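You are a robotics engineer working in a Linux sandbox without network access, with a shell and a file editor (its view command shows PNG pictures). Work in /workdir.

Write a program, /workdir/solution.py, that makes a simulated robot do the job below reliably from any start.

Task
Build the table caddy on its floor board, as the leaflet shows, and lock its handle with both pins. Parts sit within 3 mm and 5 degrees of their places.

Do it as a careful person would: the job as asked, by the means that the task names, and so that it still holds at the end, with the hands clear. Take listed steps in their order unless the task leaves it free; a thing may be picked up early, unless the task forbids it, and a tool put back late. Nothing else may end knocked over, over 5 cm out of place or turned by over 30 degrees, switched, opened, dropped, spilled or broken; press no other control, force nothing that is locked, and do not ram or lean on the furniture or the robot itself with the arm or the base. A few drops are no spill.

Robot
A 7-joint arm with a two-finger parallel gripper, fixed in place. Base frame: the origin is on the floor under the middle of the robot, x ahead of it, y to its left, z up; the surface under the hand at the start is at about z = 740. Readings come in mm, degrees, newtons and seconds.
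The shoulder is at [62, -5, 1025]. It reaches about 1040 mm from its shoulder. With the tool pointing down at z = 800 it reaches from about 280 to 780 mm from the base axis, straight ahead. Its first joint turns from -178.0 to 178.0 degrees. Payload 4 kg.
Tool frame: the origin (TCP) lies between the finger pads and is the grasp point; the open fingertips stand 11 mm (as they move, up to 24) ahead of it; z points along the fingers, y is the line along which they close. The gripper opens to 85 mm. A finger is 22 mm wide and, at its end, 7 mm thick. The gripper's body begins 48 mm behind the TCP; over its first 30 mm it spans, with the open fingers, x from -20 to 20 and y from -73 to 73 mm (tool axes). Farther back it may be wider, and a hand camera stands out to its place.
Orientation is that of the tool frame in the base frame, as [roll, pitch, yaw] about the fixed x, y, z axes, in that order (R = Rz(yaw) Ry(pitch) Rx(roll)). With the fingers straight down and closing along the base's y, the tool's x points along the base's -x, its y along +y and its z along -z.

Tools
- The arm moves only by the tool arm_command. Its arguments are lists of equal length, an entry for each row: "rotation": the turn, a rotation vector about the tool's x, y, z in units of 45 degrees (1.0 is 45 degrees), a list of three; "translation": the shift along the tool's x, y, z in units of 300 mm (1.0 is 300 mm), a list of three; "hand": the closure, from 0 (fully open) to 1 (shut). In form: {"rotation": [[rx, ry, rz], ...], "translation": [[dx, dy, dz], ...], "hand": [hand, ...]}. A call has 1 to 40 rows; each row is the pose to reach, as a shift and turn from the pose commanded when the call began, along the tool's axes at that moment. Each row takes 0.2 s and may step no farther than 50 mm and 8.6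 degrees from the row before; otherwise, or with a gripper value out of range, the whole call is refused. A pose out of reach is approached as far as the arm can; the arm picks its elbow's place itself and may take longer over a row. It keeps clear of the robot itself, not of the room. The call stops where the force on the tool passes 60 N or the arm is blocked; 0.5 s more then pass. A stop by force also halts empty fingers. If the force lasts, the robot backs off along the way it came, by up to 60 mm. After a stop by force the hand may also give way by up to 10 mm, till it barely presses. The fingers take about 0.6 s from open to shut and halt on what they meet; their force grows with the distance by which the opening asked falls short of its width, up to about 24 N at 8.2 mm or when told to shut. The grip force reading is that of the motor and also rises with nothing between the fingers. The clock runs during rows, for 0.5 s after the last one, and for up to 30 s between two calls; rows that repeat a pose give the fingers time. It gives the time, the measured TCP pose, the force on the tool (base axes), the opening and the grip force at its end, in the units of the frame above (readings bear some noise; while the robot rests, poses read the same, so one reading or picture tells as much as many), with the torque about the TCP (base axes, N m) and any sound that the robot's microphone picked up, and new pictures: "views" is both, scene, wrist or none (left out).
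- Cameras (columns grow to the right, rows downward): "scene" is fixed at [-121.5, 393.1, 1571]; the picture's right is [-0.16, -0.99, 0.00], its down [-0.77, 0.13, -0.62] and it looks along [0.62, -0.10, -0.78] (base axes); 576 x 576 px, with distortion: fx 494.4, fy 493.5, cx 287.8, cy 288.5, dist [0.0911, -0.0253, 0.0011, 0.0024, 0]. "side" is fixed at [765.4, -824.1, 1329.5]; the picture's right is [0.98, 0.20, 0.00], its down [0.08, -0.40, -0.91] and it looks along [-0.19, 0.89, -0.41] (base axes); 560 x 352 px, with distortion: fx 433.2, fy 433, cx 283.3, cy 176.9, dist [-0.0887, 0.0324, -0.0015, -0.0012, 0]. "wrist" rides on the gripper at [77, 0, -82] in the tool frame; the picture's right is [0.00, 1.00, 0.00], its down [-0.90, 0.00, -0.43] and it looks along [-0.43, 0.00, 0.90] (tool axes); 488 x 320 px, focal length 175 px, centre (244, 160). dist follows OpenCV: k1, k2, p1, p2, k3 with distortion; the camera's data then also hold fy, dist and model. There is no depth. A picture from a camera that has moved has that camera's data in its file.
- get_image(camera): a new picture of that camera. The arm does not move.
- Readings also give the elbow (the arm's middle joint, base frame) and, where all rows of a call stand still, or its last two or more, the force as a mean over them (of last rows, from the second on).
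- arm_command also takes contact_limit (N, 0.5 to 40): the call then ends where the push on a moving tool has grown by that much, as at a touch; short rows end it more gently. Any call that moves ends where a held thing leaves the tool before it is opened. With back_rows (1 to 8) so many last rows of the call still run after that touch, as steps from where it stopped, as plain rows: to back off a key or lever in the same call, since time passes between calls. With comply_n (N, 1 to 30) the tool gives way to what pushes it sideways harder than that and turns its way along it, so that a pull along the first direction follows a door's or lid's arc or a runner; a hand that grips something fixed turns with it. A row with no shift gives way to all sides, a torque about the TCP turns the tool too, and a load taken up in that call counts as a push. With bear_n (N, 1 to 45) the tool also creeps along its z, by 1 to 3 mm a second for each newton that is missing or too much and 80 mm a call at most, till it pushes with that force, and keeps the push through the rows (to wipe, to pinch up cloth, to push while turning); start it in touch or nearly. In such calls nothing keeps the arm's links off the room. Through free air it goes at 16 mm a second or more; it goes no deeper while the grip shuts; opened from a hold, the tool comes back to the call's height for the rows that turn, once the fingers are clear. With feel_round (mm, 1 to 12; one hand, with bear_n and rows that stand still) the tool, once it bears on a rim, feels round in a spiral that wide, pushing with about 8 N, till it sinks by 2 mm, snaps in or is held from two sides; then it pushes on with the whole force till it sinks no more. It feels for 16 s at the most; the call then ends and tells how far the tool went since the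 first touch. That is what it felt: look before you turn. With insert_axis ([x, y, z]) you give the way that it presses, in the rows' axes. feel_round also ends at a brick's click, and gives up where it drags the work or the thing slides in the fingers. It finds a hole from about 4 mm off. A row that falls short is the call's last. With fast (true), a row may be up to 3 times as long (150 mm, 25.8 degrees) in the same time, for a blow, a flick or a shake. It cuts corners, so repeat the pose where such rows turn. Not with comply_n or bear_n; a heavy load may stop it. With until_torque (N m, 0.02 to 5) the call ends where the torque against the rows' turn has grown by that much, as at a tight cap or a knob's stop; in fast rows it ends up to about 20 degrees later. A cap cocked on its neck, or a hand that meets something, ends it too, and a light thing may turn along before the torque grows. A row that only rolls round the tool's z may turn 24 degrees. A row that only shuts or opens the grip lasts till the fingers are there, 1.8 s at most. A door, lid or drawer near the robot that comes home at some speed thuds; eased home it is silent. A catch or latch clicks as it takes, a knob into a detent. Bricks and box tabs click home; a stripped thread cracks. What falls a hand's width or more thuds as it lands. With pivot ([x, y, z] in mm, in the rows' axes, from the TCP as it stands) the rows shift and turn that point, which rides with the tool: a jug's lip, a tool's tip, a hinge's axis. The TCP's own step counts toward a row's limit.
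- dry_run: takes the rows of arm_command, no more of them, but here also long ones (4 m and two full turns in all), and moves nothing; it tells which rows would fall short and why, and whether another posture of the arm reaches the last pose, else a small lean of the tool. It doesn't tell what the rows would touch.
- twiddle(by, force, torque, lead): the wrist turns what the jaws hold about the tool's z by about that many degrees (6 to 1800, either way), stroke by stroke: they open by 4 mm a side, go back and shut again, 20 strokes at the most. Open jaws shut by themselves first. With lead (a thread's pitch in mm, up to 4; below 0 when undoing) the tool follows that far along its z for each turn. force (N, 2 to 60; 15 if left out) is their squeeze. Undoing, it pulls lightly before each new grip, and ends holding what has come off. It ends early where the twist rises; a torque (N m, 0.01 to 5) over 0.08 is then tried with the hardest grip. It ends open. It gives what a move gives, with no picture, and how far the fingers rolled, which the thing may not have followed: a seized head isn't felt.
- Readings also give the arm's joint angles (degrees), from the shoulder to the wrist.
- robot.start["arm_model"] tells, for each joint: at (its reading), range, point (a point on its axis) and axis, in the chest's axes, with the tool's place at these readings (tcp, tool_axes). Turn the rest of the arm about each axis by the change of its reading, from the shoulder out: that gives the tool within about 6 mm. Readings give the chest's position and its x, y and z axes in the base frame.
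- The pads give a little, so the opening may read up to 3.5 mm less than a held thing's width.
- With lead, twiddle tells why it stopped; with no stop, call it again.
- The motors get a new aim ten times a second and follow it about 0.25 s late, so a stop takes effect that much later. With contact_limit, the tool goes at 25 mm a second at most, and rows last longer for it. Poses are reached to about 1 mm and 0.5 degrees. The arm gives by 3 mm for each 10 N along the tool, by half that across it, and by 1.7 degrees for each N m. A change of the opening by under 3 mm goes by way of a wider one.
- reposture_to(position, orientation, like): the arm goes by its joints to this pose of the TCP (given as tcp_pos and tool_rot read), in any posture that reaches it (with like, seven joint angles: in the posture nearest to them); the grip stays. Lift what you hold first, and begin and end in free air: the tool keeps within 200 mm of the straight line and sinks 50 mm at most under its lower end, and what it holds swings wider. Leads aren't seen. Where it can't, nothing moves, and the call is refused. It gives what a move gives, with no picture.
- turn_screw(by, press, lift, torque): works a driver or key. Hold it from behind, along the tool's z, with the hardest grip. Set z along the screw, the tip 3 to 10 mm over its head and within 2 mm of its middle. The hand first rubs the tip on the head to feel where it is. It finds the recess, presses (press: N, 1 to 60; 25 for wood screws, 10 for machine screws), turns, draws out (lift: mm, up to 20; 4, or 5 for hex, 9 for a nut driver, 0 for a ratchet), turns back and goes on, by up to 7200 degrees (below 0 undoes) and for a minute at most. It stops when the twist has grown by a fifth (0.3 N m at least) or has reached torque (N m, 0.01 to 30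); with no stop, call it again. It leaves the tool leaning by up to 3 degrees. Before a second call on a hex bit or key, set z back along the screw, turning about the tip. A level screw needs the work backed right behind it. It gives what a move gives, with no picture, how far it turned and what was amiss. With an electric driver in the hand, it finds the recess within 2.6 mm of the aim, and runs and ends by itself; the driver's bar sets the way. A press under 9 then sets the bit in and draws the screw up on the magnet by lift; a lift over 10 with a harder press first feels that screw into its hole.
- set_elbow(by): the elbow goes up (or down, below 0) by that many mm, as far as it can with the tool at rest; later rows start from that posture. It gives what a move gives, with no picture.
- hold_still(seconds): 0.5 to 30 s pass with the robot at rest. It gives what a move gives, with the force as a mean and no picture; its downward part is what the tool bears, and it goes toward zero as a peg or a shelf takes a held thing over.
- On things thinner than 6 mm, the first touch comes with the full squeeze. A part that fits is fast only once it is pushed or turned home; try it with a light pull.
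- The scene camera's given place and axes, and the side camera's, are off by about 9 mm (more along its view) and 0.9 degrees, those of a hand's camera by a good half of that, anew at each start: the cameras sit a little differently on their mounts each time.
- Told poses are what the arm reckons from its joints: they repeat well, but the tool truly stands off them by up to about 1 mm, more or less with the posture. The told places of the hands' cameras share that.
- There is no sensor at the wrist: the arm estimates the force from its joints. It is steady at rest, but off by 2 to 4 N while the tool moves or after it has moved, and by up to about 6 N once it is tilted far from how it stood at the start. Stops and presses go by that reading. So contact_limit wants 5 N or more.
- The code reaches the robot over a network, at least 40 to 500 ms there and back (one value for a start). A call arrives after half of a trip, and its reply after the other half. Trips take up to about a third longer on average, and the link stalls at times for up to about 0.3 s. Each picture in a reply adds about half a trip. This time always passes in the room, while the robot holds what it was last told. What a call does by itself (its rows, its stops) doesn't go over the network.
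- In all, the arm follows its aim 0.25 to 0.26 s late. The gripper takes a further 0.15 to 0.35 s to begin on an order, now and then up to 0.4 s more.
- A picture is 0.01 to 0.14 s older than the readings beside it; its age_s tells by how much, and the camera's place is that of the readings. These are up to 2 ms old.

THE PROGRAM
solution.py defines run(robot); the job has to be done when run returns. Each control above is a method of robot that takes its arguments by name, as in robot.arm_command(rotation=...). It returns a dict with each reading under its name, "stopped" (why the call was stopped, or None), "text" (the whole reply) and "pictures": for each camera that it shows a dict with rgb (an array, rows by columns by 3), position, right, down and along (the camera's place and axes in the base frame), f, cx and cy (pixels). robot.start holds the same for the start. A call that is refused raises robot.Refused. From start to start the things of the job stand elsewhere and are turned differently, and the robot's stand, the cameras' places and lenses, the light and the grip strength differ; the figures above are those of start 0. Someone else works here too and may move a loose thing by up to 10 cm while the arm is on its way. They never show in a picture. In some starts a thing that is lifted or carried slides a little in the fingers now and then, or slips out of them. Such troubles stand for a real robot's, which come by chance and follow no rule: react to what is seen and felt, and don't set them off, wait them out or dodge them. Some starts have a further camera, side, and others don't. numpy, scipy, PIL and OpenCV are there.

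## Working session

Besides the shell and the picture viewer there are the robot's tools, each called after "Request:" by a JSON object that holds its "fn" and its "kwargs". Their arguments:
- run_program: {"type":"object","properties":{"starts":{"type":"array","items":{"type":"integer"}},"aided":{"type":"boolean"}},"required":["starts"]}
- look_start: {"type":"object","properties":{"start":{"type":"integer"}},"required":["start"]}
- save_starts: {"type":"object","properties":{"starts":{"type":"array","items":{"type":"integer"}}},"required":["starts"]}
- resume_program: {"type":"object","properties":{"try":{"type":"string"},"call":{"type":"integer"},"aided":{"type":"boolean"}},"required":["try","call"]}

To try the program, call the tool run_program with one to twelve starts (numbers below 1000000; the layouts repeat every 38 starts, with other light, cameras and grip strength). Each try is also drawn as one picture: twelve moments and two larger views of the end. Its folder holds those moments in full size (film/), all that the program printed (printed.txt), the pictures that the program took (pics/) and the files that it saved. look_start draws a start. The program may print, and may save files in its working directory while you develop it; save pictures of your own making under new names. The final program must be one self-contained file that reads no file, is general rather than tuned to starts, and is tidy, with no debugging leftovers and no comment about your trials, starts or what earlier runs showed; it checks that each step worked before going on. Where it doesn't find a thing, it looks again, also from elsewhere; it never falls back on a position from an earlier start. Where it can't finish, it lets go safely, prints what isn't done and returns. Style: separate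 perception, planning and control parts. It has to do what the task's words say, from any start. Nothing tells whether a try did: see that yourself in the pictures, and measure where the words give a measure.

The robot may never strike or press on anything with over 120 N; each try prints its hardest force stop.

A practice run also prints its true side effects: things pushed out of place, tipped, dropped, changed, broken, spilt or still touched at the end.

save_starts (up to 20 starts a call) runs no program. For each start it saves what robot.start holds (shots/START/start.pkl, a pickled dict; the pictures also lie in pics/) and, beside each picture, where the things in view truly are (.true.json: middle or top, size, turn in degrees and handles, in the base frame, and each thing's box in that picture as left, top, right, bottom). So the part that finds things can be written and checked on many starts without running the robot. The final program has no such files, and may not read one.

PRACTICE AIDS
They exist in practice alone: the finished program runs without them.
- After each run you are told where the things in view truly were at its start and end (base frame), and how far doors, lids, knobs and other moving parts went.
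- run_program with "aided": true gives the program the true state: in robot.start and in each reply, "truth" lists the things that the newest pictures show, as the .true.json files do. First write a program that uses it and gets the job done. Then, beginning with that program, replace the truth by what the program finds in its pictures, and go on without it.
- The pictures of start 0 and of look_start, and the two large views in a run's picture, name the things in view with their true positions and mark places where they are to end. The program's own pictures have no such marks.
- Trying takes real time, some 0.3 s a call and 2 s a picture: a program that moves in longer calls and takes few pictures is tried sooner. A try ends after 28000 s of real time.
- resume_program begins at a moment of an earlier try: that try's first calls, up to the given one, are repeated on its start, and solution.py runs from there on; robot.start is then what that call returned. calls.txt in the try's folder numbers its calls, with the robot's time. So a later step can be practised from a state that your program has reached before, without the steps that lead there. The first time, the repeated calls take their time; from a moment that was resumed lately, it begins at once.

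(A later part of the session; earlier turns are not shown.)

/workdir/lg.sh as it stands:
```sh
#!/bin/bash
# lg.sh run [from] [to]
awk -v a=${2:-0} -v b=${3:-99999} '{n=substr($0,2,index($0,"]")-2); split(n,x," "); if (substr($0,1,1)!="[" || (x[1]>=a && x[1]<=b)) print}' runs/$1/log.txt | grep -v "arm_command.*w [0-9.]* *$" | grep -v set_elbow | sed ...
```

Request:
{"fn": "run_program", "kwargs": {"starts": [524,525,526,527,528,529,530,531,532,533,534,535]}}

```text
start 524: the program ran to its end; ended at 1022 s after 610 calls; force stops 0; side effects: none; picture: runs/034_start524/film.png
truly, at the start (base frame, mm): caddy floor middle [305.0, 308.0, 748.0], turned -51.0 degrees; end board middle [115.0, 663.0, 845.0], turned 72.0 degrees; side rail middle [578.0, 210.0, 767.0], turned 45.0 degrees; end board middle [177.0, 644.0, 845.0], turned 72.0 degrees; side rail middle [619.0, 169.0, 767.0], turned 45.0 degrees; short divider middle [104.0, 531.0, 767.0], turned -18.0 degrees; handle bar middle [446.0, 397.0, 753.0], turned 153.0 degrees; locking pin middle [207.0, 524.0, 779.0], turned -18.0 degrees; locking pin middle [232.0, 600.0, 779.0], turned -18.0 degrees; parts board middle [567.0, 221.0, 750.0], turned -45.0 degrees; caddy leaflet middle [584.0, 611.0, 873.0], turned -46.0 degrees
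truly, at the end (base frame, mm): caddy floor middle [304.0, 310.0, 748.0], turned -51.0 degrees; end board middle [243.0, 383.0, 834.0], turned 39.0 degrees; side rail middle [336.0, 337.0, 798.0], turned 129.0 degrees; end board middle [364.0, 236.0, 834.0], turned 39.0 degrees; side rail middle [271.0, 283.0, 798.0], turned -51.0 degrees; short divider middle [304.0, 310.0, 798.0], turned -141.0 degrees; handle bar middle [304.0, 310.0, 901.0], turned 130.0 degrees; locking pin middle [371.0, 228.0, 913.0], turned 130.0 degrees; locking pin middle [237.0, 391.0, 913.0], turned 130.0 degrees; parts board middle [568.0, 220.0, 750.0], turned -45.0 degrees; parts board middle [159.0, 601.0, 757.0], turned -18.0 degrees
The caddy is built and its handle is locked with both pins.
troubles: 3 ['153:side rail 1 is not where it was', '195:side rail 1 is not where it was', '329:handle bar is not where it was'] t 1021.1

start 525: the program ran to its end; ended at 715 s after 432 calls; force stops 0; side effects: none; picture: runs/034_start525/film.png
truly, at the start (base frame, mm): caddy floor middle [519.0, 400.0, 748.0], turned 68.0 degrees; end board middle [321.0, 693.0, 845.0], turned 39.0 degrees; side rail middle [700.0, 156.0, 767.0], turned 41.0 degrees; end board middle [362.0, 642.0, 845.0], turned 39.0 degrees; side rail middle [738.0, 112.0, 767.0], turned 41.0 degrees; short divider middle [239.0, 588.0, 767.0], turned -51.0 degrees; handle bar middle [620.0, 234.0, 757.0], turned 26.0 degrees; locking pin middle [321.0, 526.0, 779.0], turned -51.0 degrees; locking pin middle [383.0, 576.0, 779.0], turned -51.0 degrees; parts board middle [690.0, 167.0, 750.0], turned -49.0 degrees
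truly, at the end (base frame, mm): caddy floor middle [519.0, 400.0, 748.0], turned 68.0 degrees; end board middle [554.0, 489.0, 834.0], turned -22.0 degrees; side rail middle [480.0, 415.0, 798.0], turned 68.0 degrees; end board middle [484.0, 312.0, 834.0], turned -22.0 degrees; side rail middle [558.0, 385.0, 798.0], turned 68.0 degrees; short divider middle [519.0, 400.0, 798.0], turned -22.0 degrees; handle bar middle [519.0, 401.0, 901.0], turned 69.0 degrees; locking pin middle [558.0, 499.0, 913.0], turned 70.0 degrees; locking pin middle [481.0, 302.0, 913.0], turned -111.0 degrees; caddy leaflet middle [743.0, 575.0, 873.0], turned -46.0 degrees; parts board middle [690.0, 167.0, 750.0], turned -49.0 degrees; parts board middle [324.0, 618.0, 757.0], turned -51.0 degrees
The caddy is built and its handle is locked with both pins.
troubles: 1 ['412:pin 2 is not where it was'] t 713.6

start 526: the program ran to its end; ended at 536 s after 384 calls; force stops 0; side effects: none; picture: runs/034_start526/film.png
truly, at the start (base frame, mm): caddy floor middle [519.0, 349.0, 748.0], turned 32.0 degrees; end board middle [343.0, 642.0, 845.0], turned 32.0 degrees; side rail middle [713.0, 149.0, 767.0], turned 46.0 degrees; end board middle [378.0, 587.0, 845.0], turned 32.0 degrees; side rail middle [754.0, 109.0, 767.0], turned 46.0 degrees; short divider middle [249.0, 548.0, 767.0], turned -58.0 degrees; handle bar middle [681.0, 269.0, 757.0], turned 71.0 degrees; locking pin middle [323.0, 477.0, 779.0], turned -58.0 degrees; locking pin middle [391.0, 519.0, 779.0], turned -58.0 degrees; parts board middle [702.0, 160.0, 750.0], turned -44.0 degrees; parts board middle [337.0, 568.0, 757.0], turned -58.0 degrees
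truly, at the end (base frame, mm): caddy floor middle [519.0, 349.0, 748.0], turned 32.0 degrees; end board middle [439.0, 298.0, 834.0], turned -58.0 degrees; side rail middle [497.0, 384.0, 798.0], turned 32.0 degrees; end board middle [600.0, 399.0, 834.0], turned -58.0 degrees; side rail middle [541.0, 313.0, 798.0], turned 32.0 degrees; short divider middle [519.0, 348.0, 798.0], turned -58.0 degrees; handle bar middle [520.0, 349.0, 901.0], turned 32.0 degrees; locking pin middle [609.0, 405.0, 913.0], turned 32.0 degrees; locking pin middle [431.0, 293.0, 913.0], turned -148.0 degrees; caddy leaflet middle [732.0, 591.0, 873.0], turned -47.0 degrees; parts board middle [702.0, 160.0, 750.0], turned -44.0 degrees; parts board middle [337.0, 568.0, 757.0], turned -58.0 degrees
The caddy is built and its handle is locked with both pins.
troubles: 0 [] t 535.7

start 527: the program ran to its end; ended at 891 s after 556 calls; force stops 0; side effects: none; picture: runs/034_start527/film.png
truly, at the start (base frame, mm): caddy floor middle [560.0, 458.0, 748.0], turned 118.0 degrees; end board middle [286.0, 675.0, 845.0], turned 45.0 degrees; side rail middle [718.0, 226.0, 767.0], turned 42.0 degrees; end board middle [332.0, 629.0, 845.0], turned 45.0 degrees; side rail middle [757.0, 183.0, 767.0], turned 42.0 degrees; short divider middle [215.0, 562.0, 767.0], turned -45.0 degrees; handle bar middle [431.0, 361.0, 748.0], turned 129.0 degrees; locking pin middle [304.0, 509.0, 779.0], turned -45.0 degrees; locking pin middle [360.0, 565.0, 779.0], turned -45.0 degrees
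truly, at the end (base frame, mm): caddy floor middle [558.0, 460.0, 748.0], turned 118.0 degrees; end board middle [513.0, 544.0, 834.0], turned 28.0 degrees; side rail middle [520.0, 441.0, 798.0], turned 118.0 degrees; end board middle [602.0, 377.0, 834.0], turned 28.0 degrees; side rail middle [595.0, 480.0, 798.0], turned 118.0 degrees; short divider middle [558.0, 460.0, 798.0], turned 28.0 degrees; handle bar middle [557.0, 461.0, 901.0], turned 118.0 degrees; locking pin middle [606.0, 368.0, 913.0], turned 118.0 degrees; locking pin middle [507.0, 554.0, 913.0], turned -63.0 degrees; caddy leaflet middle [720.0, 611.0, 873.0], turned -44.0 degrees; parts board middle [708.0, 237.0, 750.0], turned -48.0 degrees; parts board middle [296.0, 601.0, 757.0], turned -45.0 degrees
The caddy is built and its handle is locked with both pins.
troubles: 3 ['401:pin 1 has slid too far in the finger', '406:ay to bring the pin 1 to its place', '413:pin 1 is not where it was'] t 889.7

start 528: the program ran to its end; ended at 726 s after 474 calls; force stops 0; side effects: none; picture: runs/034_start528/film.png
truly, at the start (base frame, mm): caddy floor middle [440.0, 415.0, 748.0], turned 53.0 degrees; end board middle [200.0, 684.0, 845.0], turned 61.0 degrees; side rail middle [588.0, 227.0, 767.0], turned 31.0 degrees; end board middle [257.0, 653.0, 845.0], turned 61.0 degrees; side rail middle [618.0, 177.0, 767.0], turned 31.0 degrees; short divider middle [165.0, 555.0, 767.0], turned -29.0 degrees; handle bar middle [780.0, 113.0, 748.0], turned -156.0 degrees; locking pin middle [264.0, 529.0, 779.0], turned -29.0 degrees; locking pin middle [303.0, 600.0, 779.0], turned -29.0 degrees; parts board middle [580.0, 240.0, 750.0], turned -59.0 degrees
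truly, at the end (base frame, mm): caddy floor middle [440.0, 415.0, 748.0], turned 53.0 degrees; end board middle [497.0, 490.0, 834.0], turned -37.0 degrees; side rail middle [474.0, 389.0, 798.0], turned 53.0 degrees; end board middle [383.0, 339.0, 834.0], turned -37.0 degrees; side rail middle [407.0, 440.0, 798.0], turned 53.0 degrees; short divider middle [440.0, 414.0, 798.0], turned 143.0 degrees; handle bar middle [440.0, 414.0, 901.0], turned -127.0 degrees; locking pin middle [504.0, 498.0, 913.0], turned 53.0 degrees; locking pin middle [376.0, 330.0, 913.0], turned -127.0 degrees; caddy leaflet middle [661.0, 594.0, 873.0], turned -46.0 degrees; parts board middle [580.0, 240.0, 750.0], turned -59.0 degrees; parts board middle [232.0, 615.0, 757.0], turned -29.0 degrees
The caddy is built and its handle is locked with both pins.
troubles: 1 ['283:floor board is not where it was'] t 724.9

start 529: the program ran to its end; ended at 796 s after 494 calls; force stops 0; side effects: none; picture: runs/034_start529/film.png
truly, at the start (base frame, mm): caddy floor middle [390.0, 383.0, 748.0], turned -150.0 degrees; end board middle [146.0, 614.0, 845.0], turned 42.0 degrees; side rail middle [606.0, 117.0, 767.0], turned 38.0 degrees; end board middle [190.0, 566.0, 845.0], turned 42.0 degrees; side rail middle [642.0, 71.0, 767.0], turned 38.0 degrees; short divider middle [70.0, 505.0, 767.0], turned -48.0 degrees; handle bar middle [598.0, 195.0, 757.0], turned -135.0 degrees; locking pin middle [156.0, 448.0, 779.0], turned -48.0 degrees; locking pin middle [215.0, 501.0, 779.0], turned -48.0 degrees; parts board middle [153.0, 540.0, 757.0], turned -48.0 degrees
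truly, at the end (base frame, mm): caddy floor middle [413.0, 398.0, 748.0], turned -150.0 degrees; end board middle [495.0, 446.0, 834.0], turned 120.0 degrees; side rail middle [434.0, 362.0, 798.0], turned 30.0 degrees; end board middle [331.0, 350.0, 834.0], turned 120.0 degrees; side rail middle [391.0, 434.0, 798.0], turned 30.0 degrees; short divider middle [412.0, 398.0, 798.0], turned 120.0 degrees; handle bar middle [413.0, 398.0, 901.0], turned 30.0 degrees; locking pin middle [321.0, 346.0, 913.0], turned -149.0 degrees; locking pin middle [504.0, 451.0, 913.0], turned 31.0 degrees; caddy leaflet middle [580.0, 551.0, 873.0], turned -45.0 degrees; parts board middle [153.0, 540.0, 757.0], turned -48.0 degrees; parts board middle [597.0, 130.0, 750.0], turned -52.0 degrees; dovetailed cleat middle [549.0, 366.0, 1465.0], turned -45.0 degrees
The caddy is built and its handle is locked with both pins.
troubles: 2 ['277:handle bar has shifted', '474:pin 1 is not where it was'] t 795.3

start 530: the program ran to its end; ended at 666 s after 417 calls; force stops 0; side effects: none; picture: runs/034_start530/film.png
truly, at the start (base frame, mm): caddy floor middle [471.0, 404.0, 748.0], turned 129.0 degrees; end board middle [208.0, 633.0, 845.0], turned 53.0 degrees; side rail middle [638.0, 120.0, 767.0], turned 63.0 degrees; end board middle [260.0, 594.0, 845.0], turned 53.0 degrees; side rail middle [689.0, 94.0, 767.0], turned 63.0 degrees; short divider middle [154.0, 511.0, 767.0], turned -37.0 degrees; handle bar middle [546.0, 194.0, 757.0], turned -130.0 degrees; locking pin middle [249.0, 471.0, 779.0], turned -37.0 degrees; locking pin middle [297.0, 535.0, 779.0], turned -37.0 degrees; parts board middle [624.0, 127.0, 750.0], turned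 -27.0 degrees; caddy leaflet middle [655.0, 512.0, 873.0], turned -46.0 degrees
truly, at the end (base frame, mm): caddy floor middle [470.0, 406.0, 748.0], turned 129.0 degrees; end board middle [410.0, 480.0, 834.0], turned 39.0 degrees; side rail middle [503.0, 433.0, 798.0], turned -51.0 degrees; end board middle [530.0, 333.0, 834.0], turned 39.0 degrees; side rail middle [438.0, 379.0, 798.0], turned -51.0 degrees; short divider middle [471.0, 406.0, 798.0], turned -141.0 degrees; handle bar middle [470.0, 407.0, 901.0], turned -51.0 degrees; locking pin middle [537.0, 325.0, 913.0], turned -51.0 degrees; locking pin middle [403.0, 489.0, 913.0], turned -50.0 degrees; caddy leaflet middle [655.0, 512.0, 873.0], turned -46.0 degrees; parts board middle [229.0, 562.0, 757.0], turned -37.0 degrees; parts board middle [624.0, 127.0, 750.0], turned -27.0 degrees
The caddy is built and its handle is locked with both pins.
troubles: 0 [] t 665.0

start 531: the program ran to its end; ended at 632 s after 425 calls; force stops 0; side effects: none; picture: runs/034_start531/film.png
truly, at the start (base frame, mm): caddy floor middle [481.0, 422.0, 748.0], turned 58.0 degrees; end board middle [201.0, 764.0, 845.0], turned 38.0 degrees; side rail middle [648.0, 281.0, 767.0], turned 45.0 degrees; end board middle [240.0, 712.0, 845.0], turned 38.0 degrees; side rail middle [689.0, 240.0, 767.0], turned 45.0 degrees; short divider middle [116.0, 660.0, 767.0], turned -52.0 degrees; handle bar middle [740.0, 196.0, 748.0], turned 45.0 degrees; locking pin middle [197.0, 597.0, 779.0], turned -52.0 degrees; locking pin middle [260.0, 645.0, 779.0], turned -52.0 degrees; parts board middle [638.0, 291.0, 750.0], turned -45.0 degrees
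truly, at the end (base frame, mm): caddy floor middle [481.0, 423.0, 748.0], turned 58.0 degrees; end board middle [532.0, 504.0, 834.0], turned -32.0 degrees; side rail middle [446.0, 446.0, 798.0], turned 58.0 degrees; end board middle [430.0, 343.0, 834.0], turned -32.0 degrees; side rail middle [517.0, 401.0, 798.0], turned 58.0 degrees; short divider middle [481.0, 424.0, 798.0], turned -32.0 degrees; handle bar middle [481.0, 423.0, 901.0], turned 58.0 degrees; locking pin middle [425.0, 334.0, 913.0], turned -122.0 degrees; locking pin middle [537.0, 512.0, 913.0], turned -122.0 degrees; caddy leaflet middle [659.0, 653.0, 873.0], turned -51.0 degrees; parts board middle [637.0, 292.0, 750.0], turned -45.0 degrees
The caddy is built and its handle is locked with both pins.
troubles: 0 [] t 631.0

start 532: the program ran to its end; ended at 715 s after 498 calls; force stops 0; side effects: none; picture: runs/034_start532/film.png
truly, at the start (base frame, mm): caddy floor middle [510.0, 331.0, 748.0], turned 70.0 degrees; end board middle [244.0, 601.0, 845.0], turned 51.0 degrees; side rail middle [692.0, 91.0, 767.0], turned 37.0 degrees; end board middle [295.0, 560.0, 845.0], turned 51.0 degrees; side rail middle [727.0, 45.0, 767.0], turned 37.0 degrees; short divider middle [186.0, 480.0, 767.0], turned -39.0 degrees; handle bar middle [686.0, 148.0, 757.0], turned -144.0 degrees; locking pin middle [280.0, 438.0, 779.0], turned -39.0 degrees; locking pin middle [330.0, 500.0, 779.0], turned -39.0 degrees; caddy leaflet middle [683.0, 514.0, 873.0], turned -45.0 degrees; parts board middle [263.0, 528.0, 757.0], turned -39.0 degrees; parts board middle [683.0, 103.0, 750.0], turned -53.0 degrees
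truly, at the end (base frame, mm): caddy floor middle [521.0, 360.0, 748.0], turned 70.0 degrees; end board middle [489.0, 271.0, 834.0], turned -20.0 degrees; side rail middle [482.0, 374.0, 798.0], turned 70.0 degrees; end board middle [553.0, 450.0, 834.0], turned -20.0 degrees; side rail middle [561.0, 346.0, 798.0], turned 70.0 degrees; short divider middle [521.0, 360.0, 798.0], turned -20.0 degrees; handle bar middle [522.0, 361.0, 901.0], turned -109.0 degrees; locking pin middle [486.0, 261.0, 913.0], turned 70.0 degrees; locking pin middle [557.0, 460.0, 913.0], turned 71.0 degrees; caddy leaflet middle [687.0, 518.0, 873.0], turned -45.0 degrees; parts board middle [683.0, 103.0, 750.0], turned -52.0 degrees; parts board middle [262.0, 527.0, 757.0], turned -39.0 degrees
The caddy is built and its handle is locked with both pins.
troubles: 1 ['358:handle bar is not where it was'] t 714.8

start 533: the program ran to its end; ended at 578 s after 384 calls; force stops 0; side effects: none; picture: runs/034_start533/film.png
truly, at the start (base frame, mm): caddy floor middle [490.0, 497.0, 748.0], turned -164.0 degrees; end board middle [185.0, 759.0, 845.0], turned 52.0 degrees; side rail middle [640.0, 293.0, 767.0], turned 46.0 degrees; end board middle [236.0, 720.0, 845.0], turned 52.0 degrees; side rail middle [682.0, 253.0, 767.0], turned 46.0 degrees; short divider middle [129.0, 638.0, 767.0], turned -38.0 degrees; handle bar middle [413.0, 310.0, 754.0], turned 150.0 degrees; locking pin middle [223.0, 597.0, 779.0], turned -38.0 degrees; locking pin middle [272.0, 660.0, 779.0], turned -38.0 degrees; parts board middle [629.0, 304.0, 750.0], turned -44.0 degrees
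truly, at the end (base frame, mm): caddy floor middle [493.0, 498.0, 748.0], turned -164.0 degrees; end board middle [584.0, 523.0, 834.0], turned 105.0 degrees; side rail middle [482.0, 538.0, 798.0], turned 16.0 degrees; end board middle [401.0, 472.0, 834.0], turned 106.0 degrees; side rail middle [504.0, 457.0, 798.0], turned 16.0 degrees; short divider middle [493.0, 497.0, 798.0], turned -74.0 degrees; handle bar middle [492.0, 497.0, 901.0], turned -165.0 degrees; locking pin middle [391.0, 469.0, 913.0], turned 15.0 degrees; locking pin middle [594.0, 525.0, 913.0], turned -165.0 degrees; caddy leaflet middle [648.0, 691.0, 873.0], turned -45.0 degrees; parts board middle [630.0, 303.0, 750.0], turned -43.0 degrees
The caddy is built and its handle is locked with both pins.
troubles: 0 [] t 577.9

start 534: the program ran to its end; ended at 780 s after 431 calls; force stops 0; side effects: none; picture: runs/034_start534/film.png
truly, at the start (base frame, mm): caddy floor middle [435.0, 400.0, 748.0], turned 29.0 degrees; end board middle [220.0, 629.0, 845.0], turned 40.0 degrees; side rail middle [595.0, 145.0, 767.0], turned 42.0 degrees; end board middle [262.0, 579.0, 845.0], turned 40.0 degrees; side rail middle [633.0, 102.0, 767.0], turned 42.0 degrees; short divider middle [140.0, 522.0, 767.0], turned -50.0 degrees; handle bar middle [516.0, 156.0, 757.0], turned 59.0 degrees; locking pin middle [224.0, 462.0, 779.0], turned -50.0 degrees; locking pin middle [285.0, 514.0, 779.0], turned -50.0 degrees; parts board middle [224.0, 554.0, 757.0], turned -50.0 degrees
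truly, at the end (base frame, mm): caddy floor middle [435.0, 400.0, 748.0], turned 29.0 degrees; end board middle [518.0, 446.0, 834.0], turned 119.0 degrees; side rail middle [414.0, 437.0, 798.0], turned 29.0 degrees; end board middle [352.0, 353.0, 834.0], turned -61.0 degrees; side rail middle [455.0, 363.0, 798.0], turned -151.0 degrees; short divider middle [435.0, 400.0, 798.0], turned -61.0 degrees; handle bar middle [434.0, 399.0, 901.0], turned 29.0 degrees; locking pin middle [527.0, 451.0, 913.0], turned 29.0 degrees; locking pin middle [342.0, 347.0, 913.0], turned 29.0 degrees; caddy leaflet middle [652.0, 550.0, 873.0], turned -44.0 degrees; parts board middle [225.0, 554.0, 757.0], turned -50.0 degrees; parts board middle [585.0, 156.0, 750.0], turned -48.0 degrees
The caddy is built and its handle is locked with both pins.
troubles: 0 [] t 778.2

start 535: the program ran to its end; ended at 764 s after 461 calls; force stops 0; side effects: none; picture: runs/034_start535/film.png
truly, at the start (base frame, mm): caddy floor middle [441.0, 439.0, 748.0], turned -47.0 degrees; end board middle [143.0, 648.0, 845.0], turned 56.0 degrees; side rail middle [628.0, 176.0, 767.0], turned 53.0 degrees; end board middle [197.0, 611.0, 845.0], turned 56.0 degrees; side rail middle [675.0, 141.0, 767.0], turned 53.0 degrees; short divider middle [95.0, 523.0, 767.0], turned -34.0 degrees; handle bar middle [327.0, 297.0, 748.0], turned -71.0 degrees; locking pin middle [192.0, 488.0, 779.0], turned -34.0 degrees; locking pin middle [237.0, 554.0, 779.0], turned -34.0 degrees; parts board middle [616.0, 185.0, 750.0], turned -37.0 degrees
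truly, at the end (base frame, mm): caddy floor middle [432.0, 451.0, 748.0], turned -46.0 degrees; end board middle [497.0, 383.0, 834.0], turned -136.0 degrees; side rail middle [401.0, 422.0, 798.0], turned -46.0 degrees; end board middle [366.0, 520.0, 834.0], turned 44.0 degrees; side rail middle [462.0, 481.0, 798.0], turned -46.0 degrees; short divider middle [432.0, 451.0, 798.0], turned 44.0 degrees; handle bar middle [431.0, 452.0, 901.0], turned 134.0 degrees; locking pin middle [504.0, 375.0, 913.0], turned 134.0 degrees; locking pin middle [359.0, 528.0, 913.0], turned -46.0 degrees; caddy leaflet middle [607.0, 576.0, 873.0], turned -46.0 degrees; parts board middle [168.0, 577.0, 757.0], turned -34.0 degrees; parts board middle [616.0, 185.0, 750.0], turned -37.0 degrees
The caddy is built and its handle is locked with both pins.
troubles: 1 ['389:pin 1 is not where it was'] t 762.9
```

```bash
cd /workdir && python summ.py 034
```

```text
524  e~10~10. e~10. s~10. s[153:side rail 1] s>N[195:side rail 1] s>N. s. d. h[329:handle bar] hE~10 hE h p. px24x24.  cpu 180.
525  e~10. e. s. s. d. hE hE h p. p.[412:pin 2]  cpu 63.1
526  e~10. e. s. s~10. d. hE hE p. p.  cpu 56.0
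527  e. e. s. s. d. hE hE h h px21~10[401:pin 1 has slid too far][406:no way to bring pin 1][413:pin 1] p. p. h  cpu 110.
528  e. e. s. s. d. hE hE[283:floor board] hE p. p. h  cpu 73.0
529  eS. eS. s. s. d. hE[277:handle bar has shifted] hE h p. px23.[474:pin 1]  cpu 68.5
530  e. e. s. s. d. hE hE px24. p.  cpu 63.8
531 R e. e. s. s. d. hE hE h px24. p.  cpu 58.6
532  e. e. s. s. d. hE hE[358:handle bar] hE p. p.  cpu 91.5
533 R eH~10. e. s. s. d. hE hE p. p.  cpu 56.4
534  e. e. s. s. d. hE hE h p. p.  cpu 64.8
535 R eHx3~10. e. s~10. s~10. d. hE~10 hE p. p<thud'>[389:pin 1] p~10.  cpu 83.3
```

```bash
cd /workdir && ./lg.sh 034_start532 290 420 | head -70
```

```text
[293 428] follow_up floor board True moved [0.37 -0.01 0.47 -0. -0.33 0.1 ] wr1.00/2 sc0.72/86 
[297 432] hold handle bar True 0.0 slid [0.15 0.07 1.36 0.08 -0.81 -0.17] wr0.98/60 sc0.91/50 
[297 432] follow_up floor board True moved [4.18 0.1 0.34 0.01 0.05 0.02] wr0.20/4 sc0.88/86 
[301 435] hold handle bar True 0.0 slid [-0.26 0.21 -0.85 0.06 0.49 0.02] wr0.90/54 sc0.96/53 
[301 435] follow_up floor board True moved [-1.47 0.09 -0.73 0. 0.09 0.05] wr1.00/3 sc0.90/86 
[305 439] hold handle bar True 0.0 slid [-0.92 0.12 -0.92 0.05 0.52 -0.01] wr0.86/59 sc1.00/53 
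[305 439] follow_up floor board True moved [0.42 -0.22 -0.31 0.01 0.04 -0.04] wr1.00/3 sc0.88/86 
[313 447] follow_up floor board False moved [0. 0. 0. 0. 0. 0.] wr0.00/0 sc0.67/86 
[313 447] follow_up floor board False moved [0. 0. 0. 0. 0. 0.] wr0.17/21 sc0.97/86 
[317 451] hold handle bar True 0.0 slid [-0.84 0.06 -0.87 0.06 0.49 0.02] wr0.92/60 sc1.00/51 
[317 451] follow_up floor board True moved [-0.65 -0.04 0.22 -0.01 0.05 0.05] wr1.00/3 sc0.94/86 
[321 454] hold handle bar True 0.0 slid [-0.61 0.11 -0.87 0.06 0.5 -0.02] wr0.93/60 sc0.98/53 
[321 454] follow_up floor board True moved [-0.02 0.03 -0.04 0.02 0.03 -0.02] wr0.67/3 sc0.94/86 
[329 463] follow_up floor board False moved [0. 0. 0. 0. 0. 0.] wr1.00/1 sc0.64/86 
[329 463] follow_up floor board True moved [1.45 1.01 0.38 -0.03 0.03 0.06] wr0.83/21 sc0.69/86 
[334 468] follow_up floor board False moved [0. 0. 0. 0. 0. 0.] wr0.00/1 sc0.57/82 
[334 468] follow_up floor board False moved [0. 0. 0. 0. 0. 0.] wr0.43/17 sc0.47/86 
[340 475] follow_up floor board False moved [0. 0. 0. 0. 0. 0.] wr1.00/1 sc0.53/84 
[340 475] follow_up floor board False moved [0. 0. 0. 0. 0. 0.] wr0.53/17 sc0.57/86 
[346 482] follow_up floor board False moved [0. 0. 0. 0. 0. 0.] wr0.00/2 sc0.61/82 
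[346 482] follow_up floor board False moved [0. 0. 0. 0. 0. 0.] wr0.65/18 sc0.56/86 
[352 488] follow_up floor board False moved [0. 0. 0. 0. 0. 0.] wr1.00/1 sc0.82/84 
[352 488] follow_up floor board False moved [0. 0. 0. 0. 0. 0.] wr0.42/18 sc0.50/86 
[358 496] follow_up handle bar False moved [0. 0. 0. 0. 0. 0.] barx 7.2 wr0.79/94 sc0.50/68 
[358 496] TROUBLE the handle bar is not where it was
[358 496] SEEK handle bar [509.66 327.19 899.14]
[368 506] follow_up handle bar False moved [0. 0. 0. 0. 0. 0.] barx 7.2 wr0.78/88 sc0.43/77 wr0.50/105 
[368 506] follow_up floor board False moved [0. 0. 0. 0. 0. 0.] barx 7.2 wr0.65/39 sc0.60/86 wr0.66/53 
[368 506] find floor board True [521.12 360.37 756.11 0.02 -0.01 70.69] 0.90 
[368 506] follow_up handle bar False moved [0. 0. 0. 0. 0. 0.] barx 7.2 wr0.77/103 sc0.44/74 wr0.55/96 
[374 522] follow_up handle bar False moved [0. 0. 0. 0. 0. 0.] barx 7.2 wr0.78/103 wr0.58/95 sc0.45/74 
[374 522] follow_up floor board True moved [-0.2 -0.18 -0.59 -0.03 0.09 -0.03] barx 12.2 wr0.95/37 wr0.93/54 sc0.91/84 
[374 522] find handle bar True [510.36 327.8 896.37 -2.56 3.61 70.6 ] 0.96 
[374 522] TAKE handle bar w16 tip[22. 0. -10.] tilt4
[379 540] follow_up handle bar True moved [0.29 -0.01 -0.16 0.48 -0.08 -0.07] barx -34.0 wr1.00/122 sc0.93/60 
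[385 549] taken w 16.0 [54.8 48.3 36.5 64.9 -24.8 77.9 -131.3]
[388 550] hold handle bar True 0.0 slid [0.04 -0.06 -0.23 -0.07 -0.2 -0.15] wr0.96/56 sc1.00/41 
[388 550] ENTER [0. 0. 145. 0. 0. 0.] w16 tip[22. 0. -10.] tilt0
[391 552] hold handle bar True 0.0 slid [0.02 -0.03 -0.14 -0.06 -0.14 -0.16] wr0.96/53 sc0.98/41 
[391 552] follow_up floor board True moved [-0.18 0.37 0.02 -0.01 0.02 0.03] wr1.00/1 sc0.92/84 
[395 555] hold handle bar True 0.0 slid [0.01 0.22 0.07 -0.05 -0.02 -0.2 ] wr0.94/54 sc0.98/45 
[395 555] follow_up floor board True moved [-0.25 0.11 -0.1 -0.03 -0.02 -0.01] wr1.00/12 sc0.90/84 
[403 565] follow_up floor board True moved [0.23 0.09 0.29 -0.01 -0.05 0.04] wr1.00/2 sc0.90/84 
[408 570] follow_up floor board False moved [0. 0. 0. 0. 0. 0.] wr0.67/3 sc0.55/82 
[408 570] follow_up floor board True moved [0.88 0.05 0.26 -0.13 0.39 -0.05] wr0.40/3 sc0.71/84 
[418 594] follow_up handle bar True moved [-0.48 -0.32 -0.76 0.44 -0.09 0.24] barx 0.6 wr1.00/106 sc0.99/60 
```

```bash
cd /workdir && ./lg.sh 034_start529 225 330 | head -60; echo; ./lg.sh 034_start528 255 310 | head -40
```

```text
[225 415] ENTER [-92. 0. 145. 0. 0. 0.] w16 tip[-22. 0. -7.] tilt0
[228 416] hold handle bar True 0.0 slid [-0.76 0.27 0.03 -0.01 -0.05 0.15] wr0.91/74 sc0.97/72 
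[228 416] follow_up floor board True moved [0.07 0.23 0.12 -0. -0.01 -0.12] wr0.00/0 sc1.00/76 
[232 420] hold handle bar True 0.0 slid [-1.04 0.4 -0.05 -0.02 -0.05 0.15] wr0.92/75 sc0.97/72 
[232 420] follow_up floor board True moved [0.09 0.25 0.12 -0. -0.01 -0.03] wr0.00/0 sc1.00/76 
[240 430] follow_up floor board True moved [-0.06 -0.51 0.04 0. 0. -0. ] wr1.00/1 sc0.99/76 
[245 435] follow_up floor board True moved [0.14 0.09 0. 0. -0. 0.06] wr1.00/6 sc0.99/76 
[249 440] follow_up floor board True moved [-0.41 0.9 -0.45 0.01 0.01 -0.12] wr1.00/17 sc0.97/74 
[253 444] follow_up floor board True moved [-0.76 -0.08 -0.1 -0.01 0.08 -0.04] wr0.95/19 sc0.96/73 
[257 448] follow_up floor board True moved [-0.31 0.13 0.8 0.03 0.09 0.03] wr0.90/21 sc0.90/73 
[261 453] follow_up floor board True moved [0.22 1.33 0.17 0.05 0.07 0.22] wr0.85/21 sc0.93/72 
[267 460] follow_up floor board True moved [1.43 -0.06 -0.3 -0.06 0.02 -0.2 ] wr0.95/21 sc0.93/72 
[271 464] follow_up floor board True moved [-1.45 0.36 -0.16 -0. 0.08 0.12] wr0.91/22 sc0.94/72 
[277 473] follow_up handle bar True moved [-11.35 -0.5 -0.16 0.29 -3.96 0.08] barx -102.2 wr0.97/119 sc1.00/76 
[277 473] TROUBLE the handle bar has shifted
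[282 479] follow_up floor board True moved [0.23 -0.12 -0.82 0.02 0.01 0.05] barx -102.5 sc0.97/74 wr0.85/48 si0.86/52 
[282 479] follow_up end kit True moved [0.21 0.16 -0.7 0.03 -0.01 -0.02] barx -102.5 sc0.91/145 wr0.93/63 si0.89/59 
[282 479] TAKE handle bar w16 tip[56. 0. -10.] tilt4
[287 488] follow_up handle bar True moved [0.09 0.14 0.78 0.06 -0.3 -0.26] barx -102.3 wr0.99/76 sc0.96/74 
[293 499] taken w 16.0 [48.6 28.8 -3.6 93.2 3.9 54.7 -24.2]
[296 500] hold handle bar True 0.0 slid [0.1 -0.51 -0.12 0.07 -0.03 -0.37] wr1.00/42 sc0.96/69 
[301 506] follow_up floor board True moved [-0.73 0.19 -0.02 -0. 0.07 -0.01] wr0.63/10 sc0.93/72 
[305 510] follow_up floor board True moved [0.41 0.29 0.11 -0.01 0.02 -0.1 ] wr1.00/9 sc0.96/72 
[309 514] follow_up floor board True moved [0.89 0.22 0.17 0.01 0.01 -0.08] wr0.00/0 sc0.94/72 
[310 517] ENTER [0. 0. 145. 0. 0. 0.] w16 tip[56. 0. -10.] tilt0
[313 518] hold handle bar True 0.0 slid [0.08 -0.17 0.25 -0. -0.25 -0.06] wr0.97/48 sc0.97/66 
[313 518] follow_up floor board True moved [0.19 -0.18 0.31 0.01 0.03 0.05] wr0.00/1 sc0.96/72 
[317 522] hold handle bar True 0.0 slid [-0.26 -0.38 -0.07 -0.04 -0.07 -0.08] wr0.99/47 sc0.94/65 
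[317 522] follow_up floor board True moved [-0.19 0.04 0.17 0.02 0.01 0.06] wr0.43/21 sc0.97/72 
[325 531] follow_up floor board False moved [0. 0. 0. 0. 0. 0.] wr0.24/34 sc0.64/72 
[325 531] follow_up floor board False moved [0. 0. 0. 0. 0. 0.] wr0.79/36 sc0.68/72 
[329 536] hold handle bar True 0.0 slid [-0.49 -0.45 0.32 -0.01 -0.21 -0.18] wr0.78/46 sc0.96/65 
[329 536] follow_up floor board True moved [-0.75 -0.13 0. 0.03 -0.08 0.28] wr0.18/22 sc0.96/75 

[256 424] hold handle bar True 0.0 slid [0.55 0.77 0.47 -0.03 -0.54 0.31] wr0.93/56 sc0.95/76 
[261 429] follow_up floor board False moved [0. 0. 0. 0. 0. 0.] wr0.77/11 sc0.75/89 
[261 429] follow_up floor board False moved [0. 0. 0. 0. 0. 0.] wr0.59/11 sc0.81/89 
[267 437] follow_up floor board True moved [-0.89 0.02 0.22 0.02 0.11 -0.11] wr0.73/11 sc0.76/88 
[271 440] follow_up floor board True moved [0.21 0.06 0.22 0.01 0.07 -0.06] wr0.80/10 sc0.75/88 
[275 444] follow_up floor board True moved [0.49 0.09 -0.07 -0.03 0.03 -0.04] wr1.00/9 sc0.77/88 
[276 446] ENTER [0. 0. 145. 0. 0. 180.] w16 tip[-38. 0. -10.] tilt0
[279 448] hold handle bar True 0.0 slid [0.71 0.53 2.65 -0.01 -1.8 0.17] wr0.85/60 sc0.93/74 
[279 448] follow_up floor board True moved [-0.38 0.18 0.06 0.03 0.04 -0.01] wr1.00/5 sc0.76/88 
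[283 451] hold handle bar True 0.0 slid [0.93 0.52 2.6 0.01 -1.72 0.14] wr0.82/60 sc0.91/76 
[283 451] follow_up floor board False moved [0. 0. 0. 0. 0. 0.] wr0.87/4 sc0.82/88 
[283 451] TROUBLE the floor board is not where it was
[289 460] follow_up handle bar True moved [-4.55 0.2 -0.97 0.53 -3.53 -0.14] barx -86.8 wr0.99/143 sc0.94/86 
[289 460] SEEK floor board [440.41 414. 747.89]
[299 472] follow_up floor board True moved [0.16 -0.2 -0.11 0.01 -0.08 0.01] barx -86.8 wr0.99/88 sc0.86/89 wr0.93/44 
[299 472] TAKE handle bar w16 tip[-56. 0. -10.] tilt4
[304 482] follow_up handle bar True moved [0.39 -0. 0.73 0.09 0.16 0.12] barx -86.9 wr1.00/101 sc0.92/87 
[310 492] taken w 16.1 [51.3 39.2 7.5 75.5 -4.3 69.3 9.1]
```

```bash
cd /workdir && grep -E "^\[(29[0-9]|3[0-5][0-9]) " runs/034_start532/log.txt | grep arm_command | cut -c1-130 | head -30; python - <<'EOF'
import cv2,numpy as np
ims=[cv2.imread(f'/workdir/runs/034_start532/{n}') for n in ('o305_up.jpg','o313_up.jpg','o329_up.jpg')]
cv2.imwrite('/workdir/v/a.png',cv2.resize(np.vstack(ims),None,fx=0.8,fy=0.8,interpolation=cv2.INTER_AREA))
EOF
```

```text
[290   427]     arm_command 5 [515.7 348.3 915.3] F [-1.1 -4.4  2.6] w 16.0   
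[310   446]     arm_command 6 [516.9 350.5 917.1] F [ 0.4 -4.9  3.8] w 16.0   
[326   462]     arm_command 6 [517.6 348.6 911.7] F [-1.3 -5.3  4.9] w 16.0   
[331   467]     arm_command 7 [525.1 369.7 914.7] F [-1.4 -5.2  0.7] w 16.0   
[337   474]     arm_command 4 [524.2 369.6 913.3] F [-1.8 -4.6  1.5] w 16.0   
[343   480]     arm_command 4 [524.3 369.7 915.4] F [ 0.7 -3.1  2.2] w 16.0   
[349   487]     arm_command 4 [524.7 369.  912.3] F [-1.4 -5.7  1. ] w 16.0   
```

View /workdir/v/a.png

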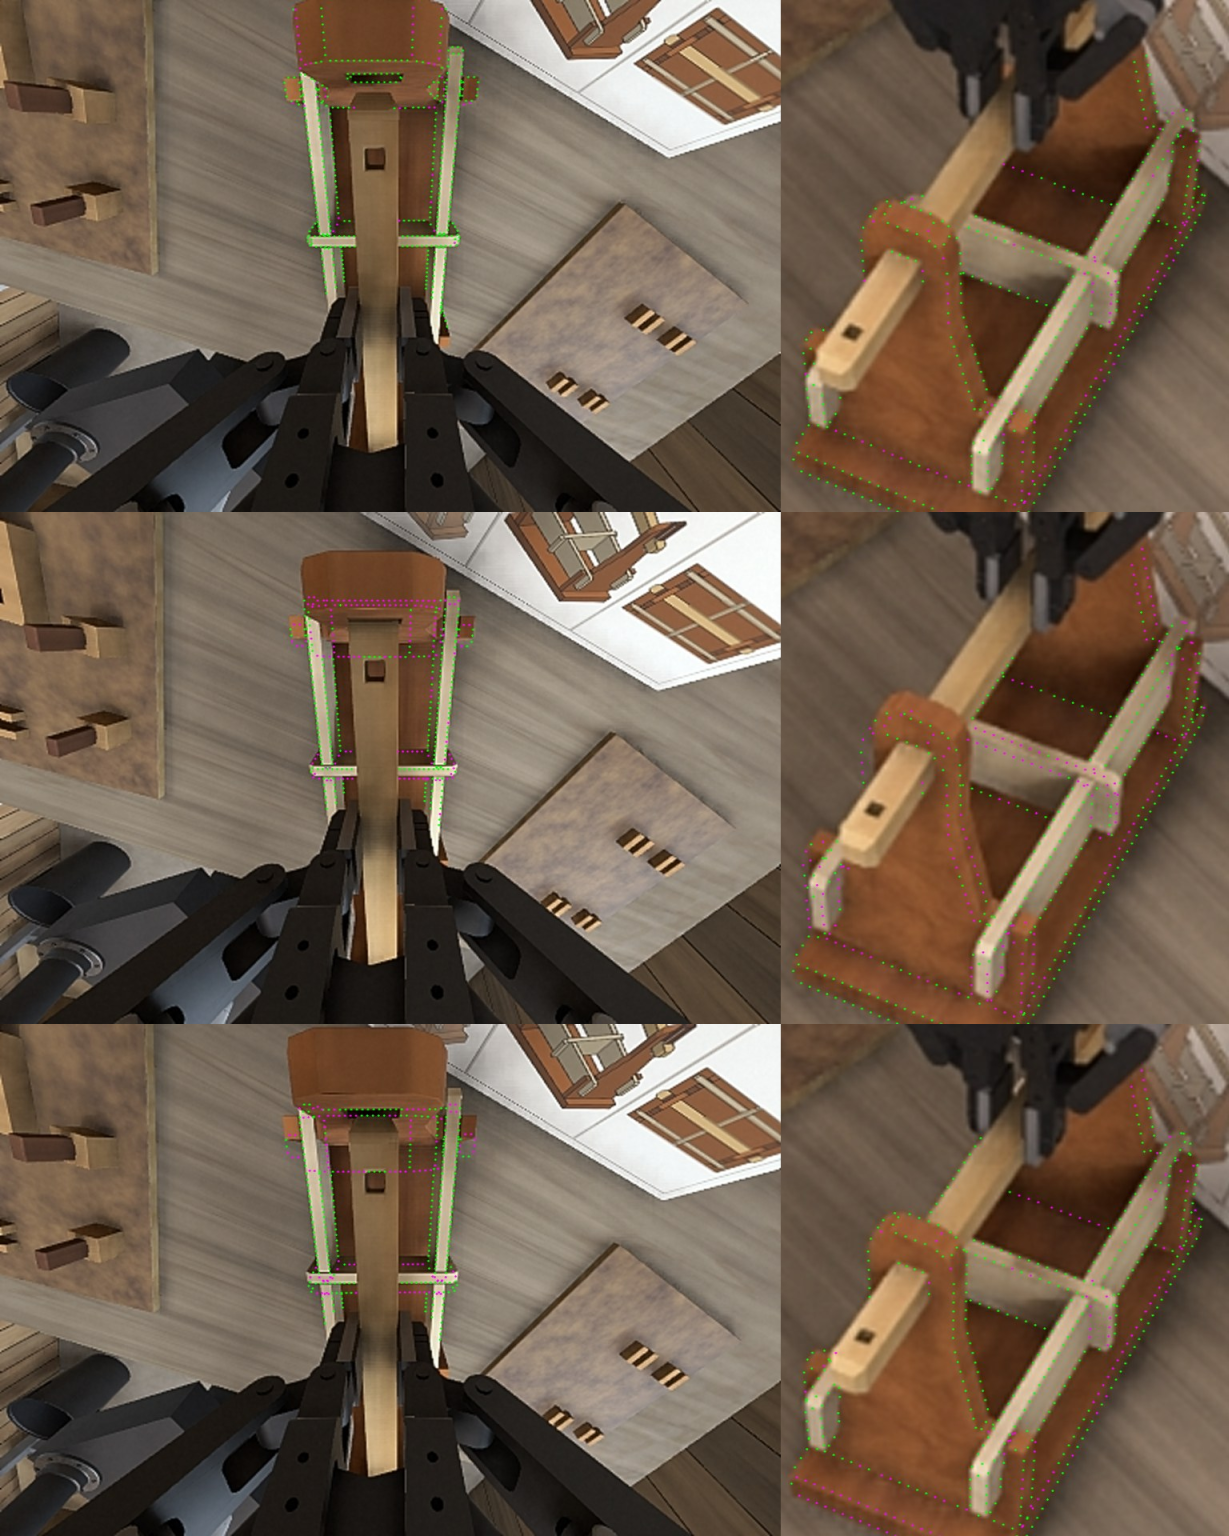

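```bash
cd /workdir && awk '{n=substr($0,2,index($0,"]")-2); split(n,x," "); if (x[1]>=238 && x[1]<=330) print}' runs/034_start532/log.txt | sed 's/  */ /g' | cut -c1-140; cat src/a_models.py | sed -n '/^# ---- the caddy/,$p' | head -5; grep -n "HOLE_Z\|SLOT_X\|PIN_X" src/a_models.py
```

```text
[238 371] follow_up handle bar True moved [ 0.37 -0.16 -0.37 -0.35 -0.31 -0.53] barx 92.5 wr0.99/105 sc1.00/66 
[238 371] TAKE handle bar w16 tip[-38. 0. -10.] tilt1
[243 378] follow_up handle bar True moved [-0.1 0.72 1.31 0.35 0.29 0.01] barx 92.3 wr0.99/90 sc0.98/73 
[245 383] arm_command 8 [491.3 279.5 923.1] F [ 1.6 -1.7 1.3] w 36.7 
[246 384] arm_command 4 [491.5 280.5 914.9] F [ 1. -2.5 1.6] w 36.7 
[249 388] taken w 16.0 [32.7 34.1 -0.1 84. -0.3 61.7 37.2]
[252 389] hold handle bar True 0.0 slid [-0.84 -0.1 -0.39 0.02 0.35 0.13] wr0.95/55 sc0.97/58 
[254 393] arm_command 7 [498.5 302.3 912.5] F [ 0.9 -1.2 3.7] w 16.0 
[257 394] follow_up floor board True moved [ 0.39 -0.01 0.33 -0.02 -0.09 0.1 ] wr0.18/11 sc0.80/84 
[258 397] arm_command 8 [507.7 326. 911.5] F [ 0.4 -2.2 2.9] w 16.0 
[261 398] follow_up floor board True moved [ 0.21 -0. -0.01 0. -0.04 0. ] wr0.78/9 sc0.76/86 
[262 400] ENTER [ 0. 0. 145. 0. 0. 0.] w16 tip[-38. 0. -10.] tilt0
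[265 401] hold handle bar True 0.0 slid [-0.66 0.01 -0.83 0.05 0.45 0.04] wr0.93/60 sc0.96/53 
[265 401] follow_up floor board True moved [ 0.63 0.11 -0.01 0.03 0.04 0.02] wr1.00/3 sc0.88/86 
[269 404] hold handle bar True 0.0 slid [-0.84 0.13 -0.81 0.05 0.45 0.05] wr0.97/60 sc1.00/54 
[269 404] follow_up floor board True moved [ 0.25 0.06 -0.24 -0. 0.03 0.07] wr0.33/3 sc0.92/86 
[274 412] arm_command 6 [515.5 346.1 915.2] F [-1. -5.3 3.3] w 16.0 
[277 413] follow_up floor board False moved [0. 0. 0. 0. 0. 0.] wr1.00/1 sc0.69/86 
[277 413] follow_up floor board True moved [-5.57 0.29 0.03 -0. 0.07 0.19] wr0.00/0 sc0.73/86 
[281 417] hold handle bar True 0.0 slid [-0.92 0.29 -0.95 0.03 0.6 0.07] wr0.93/60 sc0.87/53 
[281 417] follow_up floor board True moved [ 2.96 -0. 0.66 -0.02 0.06 -0.15] wr1.00/3 sc0.90/86 
[285 420] hold handle bar True 0.0 slid [-0.74 0.03 -0.81 0.04 0.45 -0.03] wr0.90/52 sc0.95/53 
[285 420] follow_up floor board True moved [-1.16 -0.04 -0.7 0.02 0.04 0.03] wr0.67/3 sc0.91/86 
[290 427] arm_command 5 [515.7 348.3 915.3] F [-1.1 -4.4 2.6] w 16.0 
[293 428] follow_up floor board True moved [ 0.37 -0.01 0.47 -0. -0.33 0.1 ] wr1.00/2 sc0.72/86 
[297 432] hold handle bar True 0.0 slid [ 0.15 0.07 1.36 0.08 -0.81 -0.17] wr0.98/60 sc0.91/50 
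[297 432] follow_up floor board True moved [4.18 0.1 0.34 0.01 0.05 0.02] wr0.20/4 sc0.88/86 
[301 435] hold handle bar True 0.0 slid [-0.26 0.21 -0.85 0.06 0.49 0.02] wr0.90/54 sc0.96/53 
[301 435] follow_up floor board True moved [-1.47 0.09 -0.73 0. 0.09 0.05] wr1.00/3 sc0.90/86 
[305 439] hold handle bar True 0.0 slid [-0.92 0.12 -0.92 0.05 0.52 -0.01] wr0.86/59 sc1.00/53 
[305 439] follow_up floor board True moved [ 0.42 -0.22 -0.31 0.01 0.04 -0.04] wr1.00/3 sc0.88/86 
[310 446] arm_command 6 [516.9 350.5 917.1] F [ 0.4 -4.9 3.8] w 16.0 
[313 447] follow_up floor board False moved [0. 0. 0. 0. 0. 0.] wr0.00/0 sc0.67/86 
[313 447] follow_up floor board False moved [0. 0. 0. 0. 0. 0.] wr0.17/21 sc0.97/86 
[317 451] hold handle bar True 0.0 slid [-0.84 0.06 -0.87 0.06 0.49 0.02] wr0.92/60 sc1.00/51 
[317 451] follow_up floor board True moved [-0.65 -0.04 0.22 -0.01 0.05 0.05] wr1.00/3 sc0.94/86 
[321 454] hold handle bar True 0.0 slid [-0.61 0.11 -0.87 0.06 0.5 -0.02] wr0.93/60 sc0.98/53 
[321 454] follow_up floor board True moved [-0.02 0.03 -0.04 0.02 0.03 -0.02] wr0.67/3 sc0.94/86 
[326 462] arm_command 6 [517.6 348.6 911.7] F [-1.3 -5.3 4.9] w 16.0 
[329 463] follow_up floor board False moved [0. 0. 0. 0. 0. 0.] wr1.00/1 sc0.64/86 
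[329 463] follow_up floor board True moved [ 1.45 1.01 0.38 -0.03 0.03 0.06] wr0.83/21 sc0.69/86 
166:SLOT_X = 95.0          # end boards from the middle of the floor
169:HOLE_Z = 145.0         # the handle's axis above the floor
173:PIN_X = 106.0          # pin holes from the middle of the handle bar
238:        rim = prism_edges(opening(side * SLOT_X, 0, 6.3, 20.3), 8, lying)
255:    edges += prism_edges(opening(0, HOLE_Z, 8.5, 8.5), 6)
257:    boxes = [Boxes.span((-20, 20), y, (1.8 - TENON, HOLE_Z - 8.5)), Boxes.span((-19, 19), (-4.5, 4.5), (-TENON, 0)),
259:             Boxes.span((-16.5, 16.5), y, (HOLE_Z + 8.5, 166)), Boxes.span((-10, 10), y, (166, END_TOP)),
260:             *both_sides((46.4, 56), y, (42, 59.8)), *both_sides((8.5, 20), y, (HOLE_Z - 8.5, 158.5))]
282:        rim = prism_edges(opening(side * PIN_X, 0, 3.3, 3.3), 8, pose(rotation=turn(X * 90)))
326:RAIL = slat_shape(116, SLOT_X, 6.35, 4.35)
363:    END_BOARD: [flat(x, 0, 0, 90) for x in (-SLOT_X, SLOT_X)],
366:    BAR: [flat(0, 0, HOLE_Z)],
367:    PIN: [flat(x, 0, 8, 90) for x in (-PIN_X, PIN_X)],
```

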